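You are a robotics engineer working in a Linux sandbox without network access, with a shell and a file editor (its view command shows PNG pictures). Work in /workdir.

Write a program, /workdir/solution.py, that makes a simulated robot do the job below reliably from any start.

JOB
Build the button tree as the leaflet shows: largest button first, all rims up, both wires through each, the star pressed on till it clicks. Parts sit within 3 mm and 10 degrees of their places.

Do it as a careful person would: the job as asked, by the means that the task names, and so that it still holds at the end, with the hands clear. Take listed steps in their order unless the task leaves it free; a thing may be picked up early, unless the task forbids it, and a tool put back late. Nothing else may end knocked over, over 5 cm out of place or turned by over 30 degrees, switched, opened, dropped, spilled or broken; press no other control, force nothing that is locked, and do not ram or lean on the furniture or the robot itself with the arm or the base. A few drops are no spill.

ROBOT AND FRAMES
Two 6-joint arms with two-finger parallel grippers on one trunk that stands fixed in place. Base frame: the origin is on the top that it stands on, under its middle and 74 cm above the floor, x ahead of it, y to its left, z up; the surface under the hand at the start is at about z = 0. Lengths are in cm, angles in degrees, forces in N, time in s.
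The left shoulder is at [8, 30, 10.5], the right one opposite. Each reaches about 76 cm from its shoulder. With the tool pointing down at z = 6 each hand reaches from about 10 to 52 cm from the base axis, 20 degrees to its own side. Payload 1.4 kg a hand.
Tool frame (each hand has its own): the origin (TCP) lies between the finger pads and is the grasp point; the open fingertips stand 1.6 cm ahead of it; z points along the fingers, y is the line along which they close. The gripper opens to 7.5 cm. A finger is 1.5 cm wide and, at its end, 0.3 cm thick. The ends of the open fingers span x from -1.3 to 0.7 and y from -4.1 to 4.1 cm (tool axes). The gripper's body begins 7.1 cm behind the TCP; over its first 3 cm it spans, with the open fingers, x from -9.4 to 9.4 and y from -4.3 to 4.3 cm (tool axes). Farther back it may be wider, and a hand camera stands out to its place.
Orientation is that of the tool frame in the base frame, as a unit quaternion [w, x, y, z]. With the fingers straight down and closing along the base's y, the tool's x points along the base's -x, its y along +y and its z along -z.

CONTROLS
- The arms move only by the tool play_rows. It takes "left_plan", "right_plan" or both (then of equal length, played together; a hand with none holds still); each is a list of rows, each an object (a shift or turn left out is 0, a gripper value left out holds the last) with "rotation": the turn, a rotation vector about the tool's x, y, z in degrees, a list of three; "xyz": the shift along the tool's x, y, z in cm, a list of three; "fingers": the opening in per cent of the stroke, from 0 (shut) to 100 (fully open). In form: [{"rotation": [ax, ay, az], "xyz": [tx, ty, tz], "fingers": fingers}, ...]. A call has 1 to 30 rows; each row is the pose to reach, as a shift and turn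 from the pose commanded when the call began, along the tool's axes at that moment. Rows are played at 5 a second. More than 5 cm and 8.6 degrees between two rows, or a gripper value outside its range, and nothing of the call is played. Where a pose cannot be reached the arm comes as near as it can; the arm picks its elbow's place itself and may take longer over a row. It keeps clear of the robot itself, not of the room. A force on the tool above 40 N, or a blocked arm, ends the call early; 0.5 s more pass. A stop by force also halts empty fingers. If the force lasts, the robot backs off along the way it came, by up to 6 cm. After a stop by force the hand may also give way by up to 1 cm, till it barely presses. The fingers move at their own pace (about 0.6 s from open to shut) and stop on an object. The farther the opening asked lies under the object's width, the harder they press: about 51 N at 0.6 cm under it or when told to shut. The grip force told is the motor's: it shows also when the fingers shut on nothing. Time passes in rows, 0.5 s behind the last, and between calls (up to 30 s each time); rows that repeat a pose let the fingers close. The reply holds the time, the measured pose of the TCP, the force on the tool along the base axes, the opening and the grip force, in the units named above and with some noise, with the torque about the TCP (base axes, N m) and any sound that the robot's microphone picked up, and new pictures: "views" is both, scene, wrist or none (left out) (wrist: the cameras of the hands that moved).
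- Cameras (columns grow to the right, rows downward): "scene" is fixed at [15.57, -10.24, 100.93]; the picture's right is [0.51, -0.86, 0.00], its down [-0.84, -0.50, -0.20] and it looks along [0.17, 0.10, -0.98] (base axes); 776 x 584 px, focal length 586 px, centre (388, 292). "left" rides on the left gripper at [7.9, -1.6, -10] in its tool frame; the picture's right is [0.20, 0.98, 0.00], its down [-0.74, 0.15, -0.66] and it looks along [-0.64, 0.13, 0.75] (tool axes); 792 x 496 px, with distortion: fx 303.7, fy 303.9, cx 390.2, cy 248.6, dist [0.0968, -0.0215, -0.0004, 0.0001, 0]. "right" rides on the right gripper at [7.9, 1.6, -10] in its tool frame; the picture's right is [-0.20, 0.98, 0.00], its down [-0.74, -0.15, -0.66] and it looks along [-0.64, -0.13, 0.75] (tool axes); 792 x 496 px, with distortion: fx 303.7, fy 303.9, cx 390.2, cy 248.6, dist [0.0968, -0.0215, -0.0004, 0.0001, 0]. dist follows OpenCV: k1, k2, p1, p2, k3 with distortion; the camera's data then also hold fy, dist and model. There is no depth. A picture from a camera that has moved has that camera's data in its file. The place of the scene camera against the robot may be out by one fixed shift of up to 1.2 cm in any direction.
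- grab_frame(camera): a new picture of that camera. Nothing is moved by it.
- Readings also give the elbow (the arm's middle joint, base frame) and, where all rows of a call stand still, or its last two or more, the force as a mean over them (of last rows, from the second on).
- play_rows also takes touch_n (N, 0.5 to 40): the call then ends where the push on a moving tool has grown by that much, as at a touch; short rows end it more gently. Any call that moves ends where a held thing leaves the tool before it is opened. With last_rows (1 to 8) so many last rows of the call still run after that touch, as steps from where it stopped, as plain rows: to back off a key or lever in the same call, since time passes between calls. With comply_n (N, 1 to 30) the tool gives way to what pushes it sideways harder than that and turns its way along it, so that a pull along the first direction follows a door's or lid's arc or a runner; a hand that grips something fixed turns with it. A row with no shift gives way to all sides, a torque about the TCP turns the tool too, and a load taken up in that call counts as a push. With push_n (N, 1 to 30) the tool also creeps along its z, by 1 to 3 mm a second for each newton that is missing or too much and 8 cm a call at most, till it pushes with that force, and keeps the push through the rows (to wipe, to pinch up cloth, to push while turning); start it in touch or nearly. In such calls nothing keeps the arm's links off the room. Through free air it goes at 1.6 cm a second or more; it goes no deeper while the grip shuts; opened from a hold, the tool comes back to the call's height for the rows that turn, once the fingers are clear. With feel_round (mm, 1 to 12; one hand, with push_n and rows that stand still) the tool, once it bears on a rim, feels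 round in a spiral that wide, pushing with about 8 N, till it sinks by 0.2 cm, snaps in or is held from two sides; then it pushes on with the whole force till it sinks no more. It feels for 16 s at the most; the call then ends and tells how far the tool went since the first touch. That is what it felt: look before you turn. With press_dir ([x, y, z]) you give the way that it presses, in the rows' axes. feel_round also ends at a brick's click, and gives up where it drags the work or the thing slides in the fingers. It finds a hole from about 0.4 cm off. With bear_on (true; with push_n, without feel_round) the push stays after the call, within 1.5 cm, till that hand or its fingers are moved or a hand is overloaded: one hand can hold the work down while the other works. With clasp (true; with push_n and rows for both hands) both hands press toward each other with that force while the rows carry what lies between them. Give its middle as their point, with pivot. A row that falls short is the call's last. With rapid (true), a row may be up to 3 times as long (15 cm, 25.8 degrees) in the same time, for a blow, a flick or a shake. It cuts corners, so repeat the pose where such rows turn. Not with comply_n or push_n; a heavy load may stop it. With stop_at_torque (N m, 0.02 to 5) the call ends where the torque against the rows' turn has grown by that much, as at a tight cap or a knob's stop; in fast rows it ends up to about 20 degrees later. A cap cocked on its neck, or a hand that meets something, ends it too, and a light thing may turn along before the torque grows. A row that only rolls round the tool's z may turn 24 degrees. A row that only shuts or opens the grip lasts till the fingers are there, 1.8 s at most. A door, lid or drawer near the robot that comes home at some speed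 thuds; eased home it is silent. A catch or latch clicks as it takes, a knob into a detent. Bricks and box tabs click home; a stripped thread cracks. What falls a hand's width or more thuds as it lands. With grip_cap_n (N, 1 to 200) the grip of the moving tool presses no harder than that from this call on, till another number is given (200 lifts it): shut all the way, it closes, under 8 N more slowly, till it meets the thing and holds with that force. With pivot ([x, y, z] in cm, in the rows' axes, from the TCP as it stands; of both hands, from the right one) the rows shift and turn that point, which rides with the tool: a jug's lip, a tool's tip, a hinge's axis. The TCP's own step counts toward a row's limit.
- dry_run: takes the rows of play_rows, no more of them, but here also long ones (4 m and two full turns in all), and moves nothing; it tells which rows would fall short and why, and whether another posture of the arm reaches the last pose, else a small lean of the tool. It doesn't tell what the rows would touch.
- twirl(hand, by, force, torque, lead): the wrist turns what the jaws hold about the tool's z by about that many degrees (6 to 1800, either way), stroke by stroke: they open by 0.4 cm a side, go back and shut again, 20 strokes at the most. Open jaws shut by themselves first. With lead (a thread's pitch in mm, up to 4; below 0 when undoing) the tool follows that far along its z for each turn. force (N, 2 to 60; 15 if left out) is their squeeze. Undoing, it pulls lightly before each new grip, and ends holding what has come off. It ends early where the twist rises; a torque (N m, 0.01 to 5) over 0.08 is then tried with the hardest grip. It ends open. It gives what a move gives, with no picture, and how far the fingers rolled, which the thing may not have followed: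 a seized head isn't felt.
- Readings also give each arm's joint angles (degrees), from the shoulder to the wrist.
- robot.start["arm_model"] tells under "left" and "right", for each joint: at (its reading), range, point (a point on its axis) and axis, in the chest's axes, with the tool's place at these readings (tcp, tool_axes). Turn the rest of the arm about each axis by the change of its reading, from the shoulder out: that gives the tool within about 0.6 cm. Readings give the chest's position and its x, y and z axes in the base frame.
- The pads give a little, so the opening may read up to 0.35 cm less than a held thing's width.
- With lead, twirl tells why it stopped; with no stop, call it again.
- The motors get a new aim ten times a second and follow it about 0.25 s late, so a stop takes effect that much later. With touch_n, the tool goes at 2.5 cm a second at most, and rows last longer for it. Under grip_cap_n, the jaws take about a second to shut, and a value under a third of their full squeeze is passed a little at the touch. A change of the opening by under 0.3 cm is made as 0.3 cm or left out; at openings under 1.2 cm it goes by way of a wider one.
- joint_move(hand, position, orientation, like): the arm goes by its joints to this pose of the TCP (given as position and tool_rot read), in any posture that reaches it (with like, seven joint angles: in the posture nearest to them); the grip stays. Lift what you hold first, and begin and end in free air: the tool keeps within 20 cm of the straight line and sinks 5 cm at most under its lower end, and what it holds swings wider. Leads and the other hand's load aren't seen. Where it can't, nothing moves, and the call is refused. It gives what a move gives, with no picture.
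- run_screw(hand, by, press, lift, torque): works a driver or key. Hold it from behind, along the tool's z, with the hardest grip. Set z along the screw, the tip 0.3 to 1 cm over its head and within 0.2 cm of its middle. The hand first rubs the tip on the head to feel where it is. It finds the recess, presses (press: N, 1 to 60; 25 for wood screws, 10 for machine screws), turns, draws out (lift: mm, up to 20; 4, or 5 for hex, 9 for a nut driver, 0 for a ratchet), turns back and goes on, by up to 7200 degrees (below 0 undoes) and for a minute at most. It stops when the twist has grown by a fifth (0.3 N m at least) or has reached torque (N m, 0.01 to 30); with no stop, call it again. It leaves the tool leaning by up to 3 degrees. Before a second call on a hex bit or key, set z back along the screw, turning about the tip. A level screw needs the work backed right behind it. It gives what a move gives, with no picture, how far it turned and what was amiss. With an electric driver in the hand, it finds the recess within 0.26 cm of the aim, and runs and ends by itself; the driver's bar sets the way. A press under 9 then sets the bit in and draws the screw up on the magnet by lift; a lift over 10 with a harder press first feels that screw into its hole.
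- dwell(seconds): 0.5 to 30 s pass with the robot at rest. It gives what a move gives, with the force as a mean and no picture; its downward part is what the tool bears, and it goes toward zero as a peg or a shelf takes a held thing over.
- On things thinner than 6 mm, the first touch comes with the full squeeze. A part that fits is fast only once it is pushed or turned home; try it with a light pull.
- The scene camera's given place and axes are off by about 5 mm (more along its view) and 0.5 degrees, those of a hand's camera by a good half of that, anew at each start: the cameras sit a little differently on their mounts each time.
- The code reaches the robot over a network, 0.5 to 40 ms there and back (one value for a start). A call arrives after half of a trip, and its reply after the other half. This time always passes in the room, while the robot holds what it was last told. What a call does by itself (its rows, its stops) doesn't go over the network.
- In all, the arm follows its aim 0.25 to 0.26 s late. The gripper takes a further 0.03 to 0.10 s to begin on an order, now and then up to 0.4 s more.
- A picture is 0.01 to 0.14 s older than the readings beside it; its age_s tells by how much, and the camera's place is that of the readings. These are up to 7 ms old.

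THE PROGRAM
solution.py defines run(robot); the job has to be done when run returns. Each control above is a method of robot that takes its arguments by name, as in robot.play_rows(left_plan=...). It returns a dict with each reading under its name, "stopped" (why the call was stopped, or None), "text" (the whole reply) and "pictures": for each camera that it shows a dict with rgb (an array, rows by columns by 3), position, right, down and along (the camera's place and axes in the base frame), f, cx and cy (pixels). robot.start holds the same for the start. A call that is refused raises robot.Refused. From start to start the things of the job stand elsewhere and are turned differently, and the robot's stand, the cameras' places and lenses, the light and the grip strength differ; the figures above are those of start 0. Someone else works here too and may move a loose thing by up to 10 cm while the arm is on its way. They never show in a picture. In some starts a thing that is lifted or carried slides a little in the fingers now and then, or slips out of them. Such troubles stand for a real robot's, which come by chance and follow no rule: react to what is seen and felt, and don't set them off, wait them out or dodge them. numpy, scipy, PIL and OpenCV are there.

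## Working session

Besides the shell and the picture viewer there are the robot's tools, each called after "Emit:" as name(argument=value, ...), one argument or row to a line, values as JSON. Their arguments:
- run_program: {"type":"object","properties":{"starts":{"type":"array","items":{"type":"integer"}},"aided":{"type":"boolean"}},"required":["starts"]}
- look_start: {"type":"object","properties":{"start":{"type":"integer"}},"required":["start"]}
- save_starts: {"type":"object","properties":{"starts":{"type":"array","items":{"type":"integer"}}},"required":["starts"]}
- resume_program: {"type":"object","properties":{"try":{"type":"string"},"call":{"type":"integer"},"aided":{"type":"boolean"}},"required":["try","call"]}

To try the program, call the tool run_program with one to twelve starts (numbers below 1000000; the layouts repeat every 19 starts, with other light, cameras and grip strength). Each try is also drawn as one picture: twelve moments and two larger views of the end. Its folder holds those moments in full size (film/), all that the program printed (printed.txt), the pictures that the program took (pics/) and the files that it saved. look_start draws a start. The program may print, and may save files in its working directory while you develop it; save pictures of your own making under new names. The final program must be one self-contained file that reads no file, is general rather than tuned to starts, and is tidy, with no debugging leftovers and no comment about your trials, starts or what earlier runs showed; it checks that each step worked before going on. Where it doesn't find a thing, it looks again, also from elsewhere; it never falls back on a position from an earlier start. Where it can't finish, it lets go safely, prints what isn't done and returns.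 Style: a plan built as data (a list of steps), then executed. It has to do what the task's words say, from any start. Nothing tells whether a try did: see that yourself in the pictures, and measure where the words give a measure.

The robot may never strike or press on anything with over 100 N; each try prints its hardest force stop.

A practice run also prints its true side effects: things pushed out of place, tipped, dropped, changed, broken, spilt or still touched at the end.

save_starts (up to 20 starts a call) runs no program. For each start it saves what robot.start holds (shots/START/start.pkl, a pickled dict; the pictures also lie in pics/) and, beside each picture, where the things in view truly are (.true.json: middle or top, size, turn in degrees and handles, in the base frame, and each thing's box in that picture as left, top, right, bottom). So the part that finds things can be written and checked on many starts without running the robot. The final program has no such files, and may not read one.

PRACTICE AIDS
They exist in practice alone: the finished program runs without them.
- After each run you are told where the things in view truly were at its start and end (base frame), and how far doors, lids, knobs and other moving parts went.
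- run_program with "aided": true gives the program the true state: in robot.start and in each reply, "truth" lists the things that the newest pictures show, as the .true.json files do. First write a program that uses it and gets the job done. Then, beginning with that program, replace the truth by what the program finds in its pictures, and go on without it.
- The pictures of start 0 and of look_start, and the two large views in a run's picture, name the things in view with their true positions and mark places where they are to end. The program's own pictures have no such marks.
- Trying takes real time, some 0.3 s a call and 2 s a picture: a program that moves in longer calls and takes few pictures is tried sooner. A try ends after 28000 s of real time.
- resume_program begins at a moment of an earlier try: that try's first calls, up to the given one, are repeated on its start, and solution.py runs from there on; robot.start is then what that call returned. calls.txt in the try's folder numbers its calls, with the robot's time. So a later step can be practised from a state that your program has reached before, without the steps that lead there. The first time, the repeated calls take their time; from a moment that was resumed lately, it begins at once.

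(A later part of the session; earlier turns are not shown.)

```bash
cd /workdir/dev && wc -l *.py && cat p1.py && cat p2.py
```

```text
   47 cal1.py
   51 cal2.py
   29 dv.py
   28 e1.py
   20 e2.py
   27 e3.py
   43 e4.py
   12 e5.py
   38 e6.py
   33 e7.py
   18 e8.py
   25 fake.py
   20 hook.py
   17 kin.py
   18 lay.py
   12 mont.py
  130 p1.py
  296 p2.py
  174 p3.py
   23 stiff.py
   15 t1.py
   52 t2.py
   43 vis0.py
   85 xbase.py
 1256 total
"""Builds the button tree: seven buttons, largest first, then the star.

Each arm first learns its joint offsets by looking at the stand.  A part is
then found in the hand's camera, taken from the table and steered onto the
wires while both hands' cameras watch it from two sides.
Lengths are in cm, angles in degrees, poses are 4 x 4 matrices.
"""
import copy

import cv2
import numpy as np
from scipy.ndimage import gaussian_filter1d
from scipy.spatial import ConvexHull
from scipy.spatial.transform import Rotation

# ---------------------------------------------------------------- geometry

X, Y, Z = np.eye(3)
RNG = np.random.default_rng(0)
inv = np.linalg.inv


def length(v):
    return np.linalg.norm(v, axis=-1)


def unit(v):
    return v / np.maximum(length(v), 1e-9)[..., None]


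def wrap(angle, period=360):
    return (angle + period / 2) % period - period / 2


def bearing(v):
    return np.degrees(np.arctan2(v[..., 1], v[..., 0]))


def shift(v):
    """The pose(s) that shift by the vector(s) v."""
    v = np.asarray(v, float)
    pose = np.tile(np.eye(4), v.shape[:-1] + (1, 1))
    pose[..., :3, 3] = v
    return pose


def turn(axis, angle=1.0):
    """The pose(s) that turn by the rotation vector(s) axis * angle."""
    v = np.radians(np.asarray(angle, float)[..., None] * axis)
    pose = shift(np.zeros(v.shape))
    pose[..., :3, :3] = Rotation.from_rotvec(v.reshape(-1, 3)).as_matrix().reshape(v.shape + (3,))
    return pose


def rotvec(pose):
    flat = Rotation.from_matrix(pose[..., :3, :3].reshape(-1, 3, 3)).as_rotvec(degrees=True)
    return flat.reshape(pose.shape[:-2] + (3,))


def place(pose):
    return pose[..., :3, 3]


def apply(pose, points):
    return points @ np.swapaxes(pose[..., :3, :3], -1, -2) + place(pose)[..., None, :]


def nudge(pose, step, spin=np.zeros(3)):
    """The pose shifted and turned about its own origin, both along the base axes."""
    return shift(place(pose) + step) @ turn(spin) @ shift(-place(pose)) @ pose


def hand(yaw, tilt):
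    """Tool orientation with the fingers leaning by tilt from straight down toward yaw."""
    return turn(Z, yaw) @ turn(Y, 180 - np.asarray(tilt, float))


# -------------------------------------------------------------- kinematics

BASES = {"left": np.array([6.0, 30, 0]), "right": np.array([6.0, -30, 0])}
AXES = np.array([Z, Y, Y, Y, Z, X])
LINKS = np.array([[2, 0, 10.5], [0, 0, 26.4], [24.5, 0, 6], [7.4, 0, 0], [0, 0, 0], [16.63, 0, -4.4]])
LOW = np.array([-140, -88, -66, -88, -84, -118])
HIGH = np.array([140, 118, 85, 88, 84, 118])
STROKE = 7.5


def frames(side, q):
    """The frames of the six joints and of the tool, for joint angles q."""
    pose, chain = shift(BASES[side]), []
    for k in range(6):
        pose = pose @ turn(AXES[k], q[..., k])
        chain.append(pose)
        pose = pose @ shift(LINKS[k])
    return np.stack(chain + [pose @ turn(Y, 90)], -3)


def forward(side, q):
    return frames(side, q)[..., 6, :, :]


def inverse(side, pose):
    """Joint angles for the tool pose(s); out of reach, the elbow is beyond its limit."""
    wrist = shift(-BASES[side]) @ pose @ turn(Y, -90) @ shift(-LINKS[5])
    swing = bearing(place(wrist))
    m = turn(Z, -swing) @ wrist
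    pitch = np.arctan2(-m[..., 2, 0], m[..., 0, 0])
    side_bend = np.arcsin(np.clip(m[..., 1, 0], -1, 1))
    roll = np.arctan2(-m[..., 1, 2], m[..., 1, 1])
    r = m[..., 0, 3] - LINKS[0, 0] - LINKS[3, 0] * np.cos(pitch)
    z = m[..., 2, 3] - LINKS[0, 2] + LINKS[3, 0] * np.sin(pitch)
    upper, fore = length(LINKS[1:3])
    bend = np.arccos(np.clip((r * r + z * z - upper ** 2 - fore ** 2) / (2 * upper * fore), -1, 1))
    shoulder = np.arctan2(r, z) - np.arctan2(fore * np.sin(bend), upper + fore * np.cos(bend))
    elbow = bend - np.arctan2(LINKS[2, 0], LINKS[2, 2])
    rest = np.degrees([shoulder, elbow, pitch - shoulder - elbow, side_bend, roll])
    return np.stack([swing, *rest], -1)


def slack(q):
    """Degrees left to the nearest joint limit."""
    return np.minimum(q - LOW, HIGH - q).min(-1)


def twists(side, q, point):
    """How a point on the hand shifts (cm) and turns (radians) per radian of each joint: 6 x 6."""
    chain = frames(side, q)[:6]
    axes = np.einsum("kij,kj->ki", chain[:, :3, :3], AXES)
    return np.c_[np.cross(axes, point - place(chain)), axes].T


# ------------------------------------------------------------------ shapes

# Colours are (hue, strength) in the plane of log colour ratios.
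RED, WOOD, BRASS, GOLD, DARK = (24, 0.65), (58, 0.45), (80, 0.55), (78, 0.75), (0, 0)
BUTTONS = {5.8: (154, 0.40), 5.3: (140, 0.45), 4.8: (197, 0.55), 4.3: (27, 0.80),
           3.8: (156, 0.47), 3.2: (75, 0.14), 2.6: (132, 0.43)}
BUTTON_HEIGHT, HOLE_OFFSET = 0.8, 0.6
REEL_TOP, WIRE_TOP = 6.25, 12.9
TIP = 1.6  # from the grasp point to the fingertips


class Solid:
    """A convex piece of a thing; its outline is looked for only if it has a colour."""

    def __init__(self, corners, colour=None):
        self.corners, self.colour = np.array(corners, float), colour
        self.planes = np.unique(ConvexHull(self.corners).equations.round(5), axis=0)

    def hides(self, eye, points, margin):
        """Which of the points lie behind or inside the solid, grown by margin."""
        near = self.planes[:, :3] @ eye + self.planes[:, 3] - margin
        far = points @ self.planes[:, :3].T + self.planes[:, 3] - margin
        crossing = near / np.where(near == far, 1e-9, near - far)
        enter = np.where(near >= far, crossing, 0).max(-1, initial=0)
        return enter < np.where(near < far, crossing, 1).min(-1, initial=1)


def lathed(profile, colour=None, x=0.0, sides=40):
    """A solid of revolution about an upright axis, from (radius, height) pairs."""
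    angles = np.linspace(0, 2 * np.pi, sides, endpoint=False)
    return Solid([(x + r * np.cos(a), r * np.sin(a), z) for r, z in profile for a in angles], colour)


def slab(*sections, colour=None):
    """A solid through rectangles, each given as (xs, ys, z)."""
    return Solid([(x, y, z) for xs, ys, z in sections for x in xs for y in ys], colour)


class Thing:
    """Solids that move together; the first gives the thing's colour."""

    def __init__(self, name, solids, pose=None):
        self.name, self.solids, self.pose = name, solids, pose

    def at(self, pose):
        twin = copy.copy(self)
        twin.pose = pose
        return twin


def make_button(across, colour):
    """Its origin is the middle of the underside; the holes lie along x."""
    r = across / 2
    body = lathed([(r - 0.04, 0), (r, 0.06), (r, BUTTON_HEIGHT - 0.12), (r - 0.1, BUTTON_HEIGHT)], colour)
    return Thing(f"{across} cm button", [body])


def make_stand():
    """Its origin is the middle of the underside; the wires stand along x."""
    wire = [(0.13, REEL_TOP), (0.13, WIRE_TOP - 0.25), (0.03, WIRE_TOP)]
    return Thing("stand", [lathed([(5, 0), (5, 1.0), (4.7, 1.3), (2, 1.5)], RED),
                           lathed([(2.05, REEL_TOP - 0.4), (2.05, REEL_TOP)], WOOD),
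                           lathed([(1.7, 1.5), (1.7, REEL_TOP - 0.4)], sides=16)]
                 + [lathed(wire, BRASS, x, 12) for x in (-HOLE_OFFSET, HOLE_OFFSET)])


def finger(sign):
    """A finger, with its pad in the plane y = 0 of the tool's axes."""
    end = ((-0.5, 0.5), (0, 0.3 * sign), TIP)
    waist = ((-2.9, 0.9), (0, 0.9 * sign), -2.0)
    root = ((-8.2, 1.4), (0, 2.1 * sign), -6.2)
    return [slab(end, waist, colour=DARK), slab(waist, root)]


FINGERS = {sign: finger(sign) for sign in (-1, 1)}
PALM = [slab(((-9.4, 1.2), (-4.3, 4.3), -6.2), ((-9.4, 1.2), (-4.3, 4.3), -10)),
        lathed([(3.2, -10), (3.2, -19)], x=-4.4, sides=8)]


def hand_things(pose, width):
    """The palm and the two fingers of a hand."""
    fingers = [Thing("finger", FINGERS[sign], pose @ shift(Y * sign * width / 2)) for sign in (-1, 1)]
    return [Thing("palm", PALM, pose)] + fingers


def in_sight(eye, points, things, margin=0.1, own=None):
    """Which of the points none of the things hides from the eye."""
    free = np.ones(points.shape[:-1], bool)
    for thing in things:
        back = inv(thing.pose)
        local_eye, local = apply(back, eye[None])[0], apply(back, points)
        for solid in thing.solids:
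            if solid is not own:
                free &= ~solid.hides(local_eye, local, margin)
    return free


# ---------------------------------------------------------------- pictures

class Lens:
    def __init__(self, picture):
        self.focus = np.array([picture["f"], picture.get("fy", picture["f"])])
        self.centre = np.array([picture["cx"], picture["cy"]])
        self.warp = np.array(picture.get("dist", np.zeros(5)), float)
        self.size = np.array(picture["rgb"].shape[1::-1])

    def pixels(self, local):
        """Where points given in the camera's axes show in the picture."""
        flat = local[..., :2] / np.maximum(local[..., 2:], 1e-3)
        k1, k2, p1, p2, k3 = self.warp
        r = np.minimum((flat ** 2).sum(-1, keepdims=True), 3.5)
        skew = np.array([p2, p1])
        gain = 1 + r * (k1 + r * (k2 + r * k3)) + 2 * (flat @ skew)[..., None]
        return (flat * gain + r * skew) * self.focus + self.centre

    def rays(self, pixels):
        flat = cv2.undistortPoints(((pixels - self.centre) / self.focus).reshape(-1, 1, 2), np.eye(3), self.warp)
        return np.c_[flat[:, 0], np.ones(len(flat))]

    def shows(self, pixels, border):
        return ((pixels > border) & (pixels < self.size - 1 - border)).all(-1)


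def camera_pose(picture):
    pose = shift(picture["position"])
    pose[:3, :3] = Rotation.from_matrix(np.array([picture[k] for k in ("right", "down", "along")]).T).as_matrix()
    return pose


class View:
    """A picture with its grey balanced.  A hand camera's pose follows its arm's offsets and its own play."""

    def __init__(self, picture, arm=None):
        rgb = picture["rgb"].astype(np.float32) + 1
        light = rgb.mean(2)
        bright = light >= np.median(light)
        self.image = rgb / np.median(rgb[bright] / light[bright, None], 0)
        self.lens, self.told, self.arm = Lens(picture), camera_pose(picture), arm
        self.play = np.zeros(6)
        if arm:
            self.read, self.width = inverse(arm.side, self.told @ inv(arm.told_mount)), arm.width

    @property
    def q(self):
        return self.read + self.arm.offsets + self.play

    @property
    def tool(self):
        return forward(self.arm.side, self.q)

    @property
    def pose(self):
        return self.tool @ self.arm.mount if self.arm else self.told

    def own_hand(self):
        return hand_things(self.tool, self.width) if self.arm else []

    def pixels(self, points):
        return self.lens.pixels(apply(inv(self.pose), points))

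    def sample(self, pixels):
        flat = pixels.reshape(len(pixels), -1, 2).astype(np.float32)
        colours = cv2.remap(self.image, flat, None, cv2.INTER_LINEAR, borderMode=cv2.BORDER_REPLICATE)
        return colours.reshape(pixels.shape[:-1] + (3,))

    def patches(self, colour, height):
        """Middles and areas of the patches of a colour, taken to lie level at that height."""
        mask = likeness(cv2.GaussianBlur(self.image, (0, 0), 1), colour) > min(0.6, 0.3 + 0.04 / colour[1])
        mask = cv2.morphologyEx(mask.astype(np.uint8), cv2.MORPH_OPEN, np.ones((3, 3)))
        pose, found = self.pose, []
        for contour in cv2.findContours(mask, cv2.RETR_EXTERNAL, cv2.CHAIN_APPROX_SIMPLE)[0]:
            rays = self.lens.rays(cv2.convexHull(contour)[:, 0]) @ pose[:3, :3].T
            if cv2.contourArea(contour) > 40 and unit(rays)[:, 2].max() < -0.15:
                ring = pose[:2, 3] + rays[:, :2] * (height - pose[2, 3]) / rays[:, 2:]
                m = cv2.moments(ring.astype(np.float32))
                found.append((np.array([m["m10"], m["m01"], 0]) / m["m00"], m["m00"]))
        return found


def likeness(rgb, colour):
    """About 1 where a pixel has the colour and 0 where it is grey or of another hue."""
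    if colour is DARK:
        return -np.log(rgb.mean(-1) + 10)
    red, green, blue = np.moveaxis(np.log(rgb + 10), -1, 0)
    a, b = (red - green) / 2 ** 0.5, (red + green - 2 * blue) / 6 ** 0.5
    cos, sin = np.cos(np.radians(colour[0])), np.sin(np.radians(colour[0]))
    along, aside = a * cos + b * sin, b * cos - a * sin
    return np.clip(along / colour[1], 0, 1) * np.exp(-(aside / (0.05 + 0.3 * np.abs(along))) ** 2)


# ------------------------------------------------- fitting shapes to pictures

def outline(view, thing, solid, around):
    """Visible points of a solid's outline (in the thing's axes), their pixels and outward normals."""
    pose = view.pose
    to_camera = inv(pose) @ thing.pose
    local = apply(to_camera, solid.corners)
    flat = local[:, :2] / np.maximum(local[:, 2:], 1)
    order = cv2.convexHull(flat.astype(np.float32), returnPoints=False)[:, 0]
    order = np.r_[order, order[0]]
    arc = np.r_[0, np.cumsum(length(np.diff(flat[order], axis=0)))] * view.lens.focus[0]
    marks = np.linspace(1, arc[-1] - 1, min(int(arc[-1] / 2.5) + 3, 160)) + np.array([[0], [-0.5], [0.5]])
    points = np.stack([np.interp(marks, arc, c) for c in solid.corners[order].T], -1)
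    pixels, before, after = view.lens.pixels(apply(to_camera, points))
    normals = unit(after - before)[:, ::-1] * [1, -1]
    good = view.lens.shows(pixels, 5)
    good[good] = in_sight(place(pose), apply(thing.pose, points[0, good]), around, own=solid)
    return points[0, good], pixels[good], normals[good]


def edges(view, thing, around, reach):
    """Outline points, where their edges truly show within reach pixels, the normals, and how clear each edge is."""
    found = [np.zeros((0, 8))]
    steps = np.arange(-reach - 3, reach + 3.1, 0.5)
    for solid in thing.solids:
        points, pixels, normals = outline(view, thing, solid, around) if solid.colour else ([],) * 3
        if not len(points):
            continue
        lines = pixels[:, None] + steps[:, None] * normals[:, None]
        along = normals[:, None, ::-1] * [1, -1]
        colours = np.mean([view.sample(lines + k * along) for k in (-1, 0, 1)], 0)
        slope = length(gaussian_filter1d(colours, 1.2, 1, order=1)) / (colours.mean(2) + 40) ** 0.5
        like = likeness(colours, solid.colour)
        fade = np.clip(np.roll(like, 3, 1) - np.roll(like, -4, 1), 0, 0.5)
        peak = (slope >= np.roll(slope, 1, 1)) & (slope > np.roll(slope, -1, 1)) & (np.abs(steps) <= reach)
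        best = (peak * slope ** 0.5 * fade * np.exp(-(steps / reach) ** 2)).argmax(1).clip(1, len(steps) - 2)
        rows = np.arange(len(points))
        a, b, c = (slope[rows, best + k] for k in (-1, 0, 1))
        miss = steps[best] + 0.25 * np.clip((a - c) / np.minimum(a - 2 * b + c, -1e-9), -1, 1)
        clear = peak[rows, best] * np.minimum(fade[rows, best] / 0.25, 1) * np.minimum(b / 0.25, 1)
        found.append(np.c_[points, pixels + miss[:, None] * normals, normals, clear])
    found = np.vstack(found)
    return found[:, :3], found[:, 3:5], found[:, 5:7], found[:, 7]


def fit(views, doubts, around=(), reaches=(6, 4, 3, 2), play=0.0, learn=0.0):
    """Moves things till their outlines lie on the edges in the views.

    doubts maps each thing to how far it may be off: x, y, z and the turns about them.  play and
    learn are the degrees by which the joints may be off in one view and in all views of an arm.
    Returns, for each view and thing, how many outline points are in sight and how many of them agree.
    """
    arms = list({view.arm: 0 for view in views if view.arm})
    spreads = {**doubts, **{view: [play] * 6 for view in views}, **{arm: [learn] * 6 for arm in arms}}
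    slot = {key: np.arange(6 * k, 6 * k + 6) for k, key in enumerate(spreads)}
    stiffness = 1 / np.maximum(np.concatenate(list(spreads.values())), 1e-5) ** 2
    moved = np.zeros(len(stiffness))
    per_degree = np.r_[1, 1, 1, np.radians([1, 1, 1])]
    tally = np.zeros((len(views), len(doubts), 2))
    for reach in reaches:
        seen = {(i, j): edges(view, thing, [*doubts, *around, *view.own_hand()], reach)
                for i, view in enumerate(views) for j, thing in enumerate(doubts)}
        for scale in (reach / 2, reach / 3.5):
            normal, pull = np.diag(stiffness), stiffness * moved
            for (i, j), (points, pixels, normals, clear) in seen.items():
                if not len(points):
                    continue
                view, thing = views[i], list(doubts)[j]
                world = apply(thing.pose, points)
                probes = view.pixels(world + 0.01 * np.eye(4, 3, -1)[:, None])
                miss, *beside = ((probes - pixels) * normals).sum(-1)
                push = (np.array(beside) - miss).T / 0.01
                lever = np.c_[push, np.cross(world - place(thing.pose), push)]
                rows, columns = [lever * per_degree], [slot[thing]]
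                if view.arm:
                    rows += [-np.radians(lever @ twists(view.arm.side, view.q, place(thing.pose)))] * 2
                    columns += [slot[view], slot[view.arm]]
                rows, columns = np.hstack(rows), np.concatenate(columns)
                weight = clear / (1 + (miss / scale) ** 2) / scale ** 2
                normal[np.ix_(columns, columns)] += rows.T @ (rows * weight[:, None])
                pull[columns] += rows.T @ (miss * weight)
                tally[i, j] = len(points), (clear * (np.abs(miss) < 1.2)).sum()
            step = -np.linalg.solve(normal, pull)
            moved += step
            for thing in doubts:
                thing.pose = nudge(thing.pose, *step[slot[thing]].reshape(2, 3))
            for view in views:
                view.play = view.play + step[slot[view]]
            for arm in arms:
                arm.offsets = arm.offsets + step[slot[arm]]
    return tally


def best_turn(views, thing, points, score):
    """Turns a thing about its own axis to where the score of the pixels at the points is highest."""
    angles = np.arange(0, 180, 1.0)
    world = apply(thing.pose @ turn(Z, angles), points)
    total = np.zeros(len(angles))
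    for view in views:
        pixels = view.pixels(world)
        usable = (view.lens.shows(pixels, 2) & in_sight(place(view.pose), world, view.own_hand())).all(0)
        total += (score(view.sample(pixels)) * usable).sum(1)
    total = gaussian_filter1d(total, 2, mode="wrap")
    thing.pose = thing.pose @ turn(Z, wrap(angles[total.argmax()], 180))
    return (total.max() - np.median(total)) / len(points) / len(views)
```

```bash
cd /workdir/dev && cat p3.py hook.py e8.py fake.py lay.py dv.py t2.py
```

```text
# ------------------------------------------------------------------ motion

class Trouble(Exception):
    """A step did not work."""


# Balls that cover an arm, as (frame, x, y, z, radius); frame 6 is the tool.
ARM_BALLS = np.array(
    [(1, 0, 0, z, 4.5) for z in (6, 13, 20)] + [(2, 0, 0, 0, 5.5)]
    + [(2, x, 0, 6, 4.3) for x in (6, 12, 18, 24.5)] + [(3, 7.4, 0, z, 3.8) for z in (0, 4.5)]
    + [(6, -4.4, 0, -12.5, 3.5), (6, 2.5, 0, -13, 1.6)]
    + [(6, 8.3, y, -11, 3.0) for y in (-1.2, 1.2)]
    + [(6, x, y, -8.2, 2.2) for x in (-7.4, -4.2, -0.8) for y in (-2.4, 2.4)])
FINGER_BALLS = np.array(
    [(0.3, 0.15, 1.4, 0.2), (-0.4, 0.15, 1.4, 0.2), (0.4, 0.3, 0, 0.3), (-1.3, 0.3, 0, 0.3), (0.5, 0.5, -2, 0.5),
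     (-2.5, 0.5, -2, 0.5), (0.5, 0.8, -4, 0.8), (-4.5, 0.8, -4, 0.8), (-2, 0.8, -4, 0.8)]
    + [(x, 1.1, -6.2, 1.1) for x in (0.4, -2.3, -5, -7.5)])


def balls(side, q, width, load=0.0):
    """Middles, radii and frames of balls that cover an arm and a load of the given radius."""
    pads = [(6, x, sign * (y + width / 2), z, r) for x, y, z, r in FINGER_BALLS for sign in (-1, 1)]
    table = np.vstack([ARM_BALLS, pads] + [(6, 0, 0, 1, load)] * bool(load))
    link = table[:, 0].astype(int)
    chain = frames(side, q)[..., link, :, :]
    return np.einsum("...ij,...j->...i", chain[..., :3, :3], table[:, 1:4]) + place(chain), table[:, 4], link


def gap(a, b):
    """The least distance between two sets of balls."""
    apart = length(a[0][..., :, None, :] - b[0][..., None, :, :])
    return (apart - a[1][:, None] - b[1]).min((-1, -2))


def read_pose(reply, side):
    pose = shift(reply[side + "_position"])
    pose[:3, :3] = Rotation.from_quat(np.roll(reply[side + "_tool_rot"], -1)).as_matrix()
    return pose


def sweep(a, b, step=3.0):
    """Joint angles along the straight way from a to b."""
    return np.linspace(a, b, int(np.abs(b - a).max() / step) + 2)


class Arm:
    """One arm.  Its true joint angles are the angles read plus offsets that have to be learnt."""

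    def __init__(self, robot, side):
        self.robot, self.side, self.reply = robot, side, robot.start
        self.offsets = np.zeros(6)
        self.aim = self.read
        self.lens = Lens(robot.start["pictures"][side])
        self.told_mount = inv(read_pose(self.reply, side)) @ camera_pose(robot.start["pictures"][side])
        self.mount = self.told_mount
        self.load = None
        outward = np.sign(BASES[side][1]) * 15
        self.rest = inverse(side, shift(BASES[side]) @ turn(Z, outward) @ shift([22, 0, 21]) @ hand(0, 28))

    @property
    def read(self):
        return inverse(self.side, read_pose(self.reply, self.side))

    @property
    def q(self):
        return self.read + self.offsets

    @property
    def pose(self):
        return forward(self.side, self.q)

    @property
    def width(self):
        return self.reply[self.side + "_width"]

    def play(self, aims, width=None):
        """Commands a series of joint angles (as read), one a row."""
        for first in range(0, len(aims), 30):
            batch = aims[first:first + 30]
            steps = inv(forward(self.side, self.aim)) @ forward(self.side, np.array(batch))
            rows = [{"xyz": place(s).tolist(), "rotation": rotvec(s).tolist()} for s in steps]
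            if width is not None:
                rows[0]["fingers"] = float(np.clip(100 * width / STROKE, 0, 100))
            self.reply = self.robot.play_rows(**{self.side + "_plan": rows})
            if self.reply["stopped"] or "out of reach" in self.reply["text"]:
                self.aim = self.read
                raise Trouble(f"the {self.side} arm was stopped: {self.reply['stopped'] or 'out of reach'}")
            self.aim = batch[-1]

    def travel(self, way, width=None):
        """Runs through a list of true joint angles, gently at both ends."""
        corners = [self.aim] + [q - self.offsets for q in way]
        dense = np.vstack([sweep(a, b, 0.5) for a, b in zip(corners, corners[1:])])
        poses = forward(self.side, dense)
        steps = inv(poses[:-1]) @ poses[1:]
        effort = np.max([length(place(steps)) / 4, length(rotvec(steps)) / 7.5,
                         np.abs(np.diff(dense, axis=0)).max(1) / 9], 0)
        effort = np.r_[0, np.cumsum(effort + 1e-9)]
        pace = np.minimum(np.arange(1, effort[-1] + 5) / 3, 1)
        marks = np.cumsum(np.minimum(pace, pace[::-1]))
        marks *= effort[-1] / marks[-1]
        self.play(np.array([np.interp(marks, effort, joint) for joint in dense.T]).T, width)


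class Bench:
    """The robot, what is known of the things on the table, and moves that keep clear of them."""

    def __init__(self, robot):
        self.robot = robot
        self.arms = [Arm(robot, side) for side in BASES]
        self.depth = 38.0
        self.posts = []

    def other(self, arm):
        return self.arms[arm is self.arms[0]]

    def clearance(self, arm, q, width=None, posts=None, other_q=None):
        """How far the arm, at joint angles q, is from all that it must not touch."""
        other = self.other(arm)
        middles, radii, link = balls(arm.side, q, arm.width if width is None else width, 3.0 * bool(arm.load))
        moving, outer, inner = link > 1, link == 6, link <= 2
        x, y, z = np.moveaxis(middles[..., moving, :], -1, 0)
        fixed = [(0, 0, 5.5, 2), (-2, 0, 4.5, 100)] + [(*base[:2], 5.5, 14) for base in BASES.values()]
        room = [z + 1, 58 - np.abs(y), 0.9 * (self.depth + 3.5 + z / 2 - x), np.maximum(self.depth + 5.5 - x, z - 8.3)]
        for px, py, radius, top in fixed + (self.posts if posts is None else posts):
            beside, above = np.hypot(x - px, y - py) - radius, z - top
            room.append(np.where((beside > 0) & (above > 0), np.hypot(beside, above), np.maximum(beside, above)))
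        return np.min([(np.min(room, 0) - radii[moving]).min(-1),
                       2 * gap((middles[..., outer, :], radii[outer]), (middles[..., inner, :], radii[inner])) + 1,
                       gap((middles, radii), balls(other.side, other.q if other_q is None else other_q, other.width))], 0)

    def passable(self, arm, corners, ends, wanted):
        """Whether a way keeps the wanted clearance, or as much of it as its two ends allow."""
        q = np.vstack([sweep(a, b) for a, b in zip(corners, corners[1:])])
        if slack(q[1:]).min() < min(1, slack(q[0])):
            return False
        needed = np.min([np.minimum(wanted, room - 0.3 + length(q - end) / 12) for end, room in ends], 0)
        return (self.clearance(arm, q) >= needed).all()

    def go(self, arm, goal, width=None):
        """Moves an arm to true joint angles through free space."""
        start = arm.q
        ends = [(q, self.clearance(arm, q)) for q in (start, goal)]
        for wanted in (3.0, 1.8):
            for count, spread in ((0, 0), (1, 12), (1, 25), (2, 20), (2, 35)):
                line = np.linspace(start, goal, count + 2)
                ways = np.repeat(line[None], 150 if count else 1, 0)
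                ways[:, 1:-1] += spread * RNG.normal(size=ways[:, 1:-1].shape)
                if count:
                    ways = ways[(self.clearance(arm, ways[:, 1:-1]) > wanted).all(1)]
                for way in ways[np.argsort(length(np.diff(ways, axis=1)).sum(1))][:40]:
                    if self.passable(arm, way, ends, wanted):
                        return arm.travel(way[1:], width)
        raise Trouble(f"no free way for the {arm.side} arm")

    def viewpoints(self, arm, points, distances, heights, room, count=12000, **around):
        """Joint angles from which the hand's camera sees all the points; heights are angles above level."""
        middle = points.mean(0)
        toward = bearing(middle - BASES[arm.side]) + RNG.uniform(-75, 75, count)
        height, distance = RNG.uniform(*heights, count), RNG.uniform(*distances, count)
        eye = place(shift(middle) @ turn(Z, toward) @ turn(Y, height) @ shift(-np.outer(distance, X)))
        tool = hand(toward + RNG.uniform(-35, 35, count), RNG.uniform(45, 85, count) - height)
        tool = tool @ turn(Z, RNG.uniform(-25, 25, count))
        tool = shift(eye - place(tool @ arm.mount)) @ tool
        q, local = inverse(arm.side, tool), apply(inv(tool), points)
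        good = (slack(q) > 6) & arm.lens.shows(arm.lens.pixels(apply(inv(arm.mount), local)), 30).all(1)
        q, local = q[good], local[good]
        q = q[in_sight(place(arm.mount), local, hand_things(np.eye(4), STROKE), 0.4).all(1)]
        return q[self.clearance(arm, q, STROKE, **around) > room]

    def park(self, arm):
        if np.abs(arm.q - arm.rest).max() > 5:
            self.go(arm, arm.rest)

# ======== dev hooks
import pickle, time
np.set_printoptions(precision=2,suppress=True,linewidth=170)
_f=None
def say(*a):
    global _f
    if _f is None: _f=open('say.txt','w')
    print(*a,file=_f,flush=True)
class Tap:
    def __init__(s,robot):
        s.r=robot; s.start=robot.start; s.Refused=robot.Refused; s.truth={}; s.log=[]; s.n=0; s.rec('start',robot.start)
    def rec(s,name,o):
        for t in o.get('truth') or []: s.truth[t['size'][0] if t['name']=='coat button' else t['name']]=t
        if 't' in o: s.t=o['t']
        return o
    def __getattr__(s,name):
        def f(**k):
            s.n+=1; return s.rec(name,getattr(s.r,name)(**k))
        return f
def run(robot):
    robot=Tap(robot); b=Bench(robot); st=np.array(robot.truth['tree stand']['centre'])*[1,1,0]
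    b.depth=max(38,st[0]); b.posts=[(*st[:2],5,1.5),(*st[:2],2.5,13)]
    out=[]
    for arm in b.arms: b.park(arm)
    pts=st+np.array([[5,0,0],[-5,0,0],[0,5,0],[0,-5,0],[0,0,13.]])
    for arm in b.arms:
        out.append((arm.side,robot.grab_frame(camera=arm.side),arm.reply))
        t=time.time(); Q=b.viewpoints(arm,pts,(20,38),(25,65),5.); ch=[Q[length(Q-arm.q).argmin()]]
        for k in range(6): ch.append(Q[length(Q[:,None]-np.array(ch)).min(1).argmax()])
        say(arm.side,len(Q),time.time()-t)
        while ch:
            q=ch.pop(length(np.array(ch)-arm.q).argmin()); t=time.time(); n=robot.n
            b.go(arm,q); say(q,arm.q-q,robot.t,robot.n-n)
            out.append((arm.side,robot.grab_frame(camera=arm.side),arm.reply))
        b.park(arm)
    out.append(('scene',robot.grab_frame(camera='scene'),None))
    pickle.dump((robot.start,out,robot.truth),open('cal.pkl','wb'))
# kinematic stand-in for the robot, to catch coding errors before a real run
import pickle,sys,os,importlib.util,numpy as np
from lay import layout
def load(f='/workdir/solution.py'):
    sp=importlib.util.spec_from_file_location('sol',f); m=importlib.util.module_from_spec(sp); sp.loader.exec_module(m); return m
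class Fake:
    Refused=RuntimeError
    def __init__(s,m,n):
        s.m=m; s.start=pickle.load(open(f'/workdir/shots/{n}/start.pkl','rb')); s.start['truth']=list(layout(n).values()); s.o=dict(s.start); s.T={h:m.read_pose(s.o,h) for h in m.BASES}; s.rows=0
    def play_rows(s,**k):
        m=s.m
        for h in m.BASES:
            if h+'_plan' in k:
                T0=s.T[h]; prev=np.eye(4); assert len(k[h+'_plan'])<=30
                for r in k[h+'_plan']:
                    S=m.shift(r['xyz'])@m.turn(np.array(r['rotation'])); d=m.inv(prev)@S; prev=S; s.rows+=1
                    assert m.length(m.place(d))<5 and m.length(m.rotvec(d))<8.6
                    if 'fingers' in r: s.o[h+'_width']=r['fingers']*.075
                T=s.T[h]=T0@S; s.o=dict(s.o); s.o[h+'_position']=T[:3,3]; s.o[h+'_tool_rot']=np.roll(m.Rotation.from_matrix(T[:3,:3]).as_quat(),1); s.o['t']=s.rows/5
        return s.o
    def grab_frame(s,camera): return s.start
if __name__=='__main__':
    m=load(); os.chdir('/tmp')
    for n in sys.argv[1:]: m.run(Fake(m,int(n)))
    print(open('say.txt').read())
import json,glob,numpy as np
def layout(s):
    T={}
    for f in glob.glob(f'/workdir/shots/{s%19}/pics/*.true.json'):
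        for t in json.load(open(f))['things']:
            k=t['size'][0] if t['name']=='coat button' else t['name'] if 'tree' in t['name'] else (t['name'],round(t['centre'][1]))
            T[k]=t
    return T
if __name__=='__main__':
  for s in range(19):
    T=layout(s); parts={k:t for k,t in T.items() if not isinstance(k,tuple)}
    far=max(t['centre'][0] for t in parts.values()); o=[]
    for k,t in T.items():
        if isinstance(k,tuple):
            a=np.radians(t['yaw']); fx=t['centre'][0]-abs(np.cos(a))*t['size'][0]/2-abs(np.sin(a))*t['size'][1]/2
            o.append(f"{k[0][:5]}@{k[1]}:{fx-far:.1f}")
    st=T['tree stand']; sr=T.get('tree star')
    print(s,len(parts),'far',far,'stand',st['centre'][:2],st['yaw'],'star',sr and (sr['centre'][:2],sr['yaw']),*o)
# offline helpers: from dv import *
import sys,pickle,time,types
src=''.join(open(f'/workdir/dev/{f}.py').read() for f in ('p1','p2','p3','p4') if __import__('os').path.exists(f'/workdir/dev/{f}.py'))
open('/tmp/cur.py','w').write(src); exec(compile(src,'/tmp/cur.py','exec'))
from lay import layout
np.set_printoptions(precision=2,suppress=True,linewidth=190)
def calset(s,run='011'):
    st,out,T=pickle.load(open(f'/workdir/runs/{run}_start{s}/cal.pkl','rb'))
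    b=Bench(types.SimpleNamespace(start=st)); A={a.side:a for a in b.arms}
    V=[View(o['pictures'][side],A.get(side)) for side,o,rep in out]
    return b,V,layout(s),T
def draw(view,things,around=(),sc=4,box=None,reach=3,size=None):
    px=np.vstack([view.pixels(apply(t.pose,s.corners)) for t in things for s in t.solids])
    if box is None: box=np.r_[px.min(0)-12,px.max(0)+12]
    l,t,r,b=np.clip(np.array(box).astype(int),0,[780,484,792,496] if view.arm else 9999)
    if size: sc=size/max(r-l,b-t,1)
    im=np.clip(255*(view.image[t:max(b,t+5),l:max(r,l+5)]/200)**.8,0,255).astype(np.uint8); im=cv2.resize(im,None,fx=sc,fy=sc,interpolation=cv2.INTER_CUBIC)
    f=lambda p:tuple(np.round((p-[l,t]+.5)*sc-.5).astype(int).tolist())
    for th in things:
        P,M,N,W=edges(view,th,[*things,*around,*view.own_hand()],reach)
        if len(P):
            for p,m,w in zip(view.pixels(apply(th.pose,P)),M,W):
                cv2.circle(im,f(p),1,(0,255,255),-1)
                if w>.3: cv2.circle(im,f(m),1,(255,0,255),-1)
    return im
def sheet(ims,cols,name='/tmp/m.png'):
    h=max(i.shape[0] for i in ims); w=max(i.shape[1] for i in ims); M=np.zeros((h*(-(-len(ims)//cols)),w*cols,3),np.uint8)
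    for k,i in enumerate(ims): M[k//cols*h:k//cols*h+i.shape[0],k%cols*w:k%cols*w+i.shape[1]]=i
    cv2.imwrite(name,M[...,::-1])
from dv import *
ROW={}; COL={}
def spot(v,bare):
    best=(0,None,None)
    for c,a in v.patches(RED,.8):
        if 35<a<170:
            v.play=np.zeros(6); th=bare.at(shift(c)); n,k=fit([v],{th:[5,5,0,0,0,0]},reaches=(12,8,5,3,2),play=1.5)[0,0]
            if n>60 and k/n>best[0]: best=(k/n,th,v.play)
    v.play=best[2] if best[0]>.5 else np.zeros(6); v.th=best[1]; return best[0]>.5
def calib(s):
    b,V,T,_=calset(s); full=make_stand(); bare=Thing('stand',full.solids[:3])
    good=[v for v in V[:-1] if spot(v,bare)]
    st=bare.at(shift(np.median([place(v.th.pose) for v in good],0)))
    # start every view where its own fit put it
    for v in good:
        C=inv(v.th.pose)@v.tool; v.play=np.zeros(6)
    fit(good,{st:[5,5,0,0,0,0]},reaches=(40,30,20,12,8,5,3),play=.15,learn=2)
    for v in good: v.play=np.zeros(6)
    st=full.at(st.pose); W=np.array([(x,0,z) for x in(-.6,.6) for z in np.arange(7,12.6,.5)])
    fit(good,{bare.at(st.pose):[0]*6},reaches=(4,2),play=.2)
    q=best_turn(good,st,W,lambda c:likeness(c,BRASS))
    for v in good: v.play=np.zeros(6)
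    t=fit(good,{st:[5,5,0,0,0,5]},reaches=(4,3,2,2),play=.15,learn=2)
    return b,good,T,st,q,t
if __name__=='__main__':
  for s in map(int,sys.argv[1:]):
    t0=time.time(); b,good,T,st,q,t=calib(s); tr=T['tree stand']
    print(s,len(good),'err',place(st.pose)[:2]-tr['centre'][:2],round(wrap(bearing(st.pose[:3,0])-tr['yaw'],180),1),'q %.2f'%q,'agree',np.sort(t[:,0,1]/t[:,0,0])[[0,1,6]],'play',np.std([v.play for v in good],0),round(time.time()-t0,1))
    th={make_button(d,c).at(shift(np.array(T[d]['centre'])*[1,1,0])):[.03,.03,0,0,0,0] for d,c in BUTTONS.items() if d in T}; th[st]=[1,1,0,0,0,3]
    o0=[a.offsets for a in b.arms]
    for v in good: v.play=np.zeros(6)
    fit(good,th,reaches=(8,5,3,2,2),play=.15,learn=2); print('     off',*[a.offsets for a in b.arms],'d',*[a.offsets-o for a,o in zip(b.arms,o0)])
    for v in good:
        for k in th:
            for i,so in enumerate(k.solids):
                if not so.colour: continue
                one=Thing('x',[so],k.pose); P,M,N,W=edges(v,one,[*th,*v.own_hand()],2)
                if len(P)<5: continue
                X0=apply(k.pose,P); c=so.corners.mean(0); rad=unit((P-c)*[1,1,0]); p0=v.pixels(X0)
                jr=((v.pixels(apply(k.pose,P+.01*rad))-p0)*N).sum(1)/.01; jz=((v.pixels(X0+.01*Z)-p0)*N).sum(1)/.01; r=((M-p0)*N).sum(1)
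                zz=np.unique(so.corners[:,2].round(3)); lev=np.abs(P[:,2:]-zz).argmin(1)
                key=k.name+str(min(i,3)); COL.setdefault(key,[]).append(np.median(v.sample(p0-2*N),0))
                for l in range(len(zz)):
                    m=(lev==l)&(W>.5); ROW.setdefault((key,zz[l]),[]).append(np.c_[jr,jz,r][m])
  for k,R in sorted(ROW.items()):
    R=np.vstack(R)
    if len(R)<30: continue
    w=np.ones(len(R))
    for _ in range(5): x=np.linalg.lstsq(R[:,:2]*w[:,None],R[:,2]*w,rcond=None)[0]; e=R[:,2]-R[:,:2]@x; w=1/np.sqrt(1+(e/.5)**2)
    print(k,len(R),'dr,dz mm',x*10,'med px %.2f mad %.2f'%(np.median(R[:,2]),1.48*np.median(abs(e))))
  B=np.array([[1,-1,0],[1,1,-2]]).T/np.sqrt([2,6])
  for k,c in COL.items(): c=np.log(np.array(c)+10)@B; print(k,np.percentile(bearing(c)%360,[10,50,90]),np.percentile(length(c),[10,50,90]))
```

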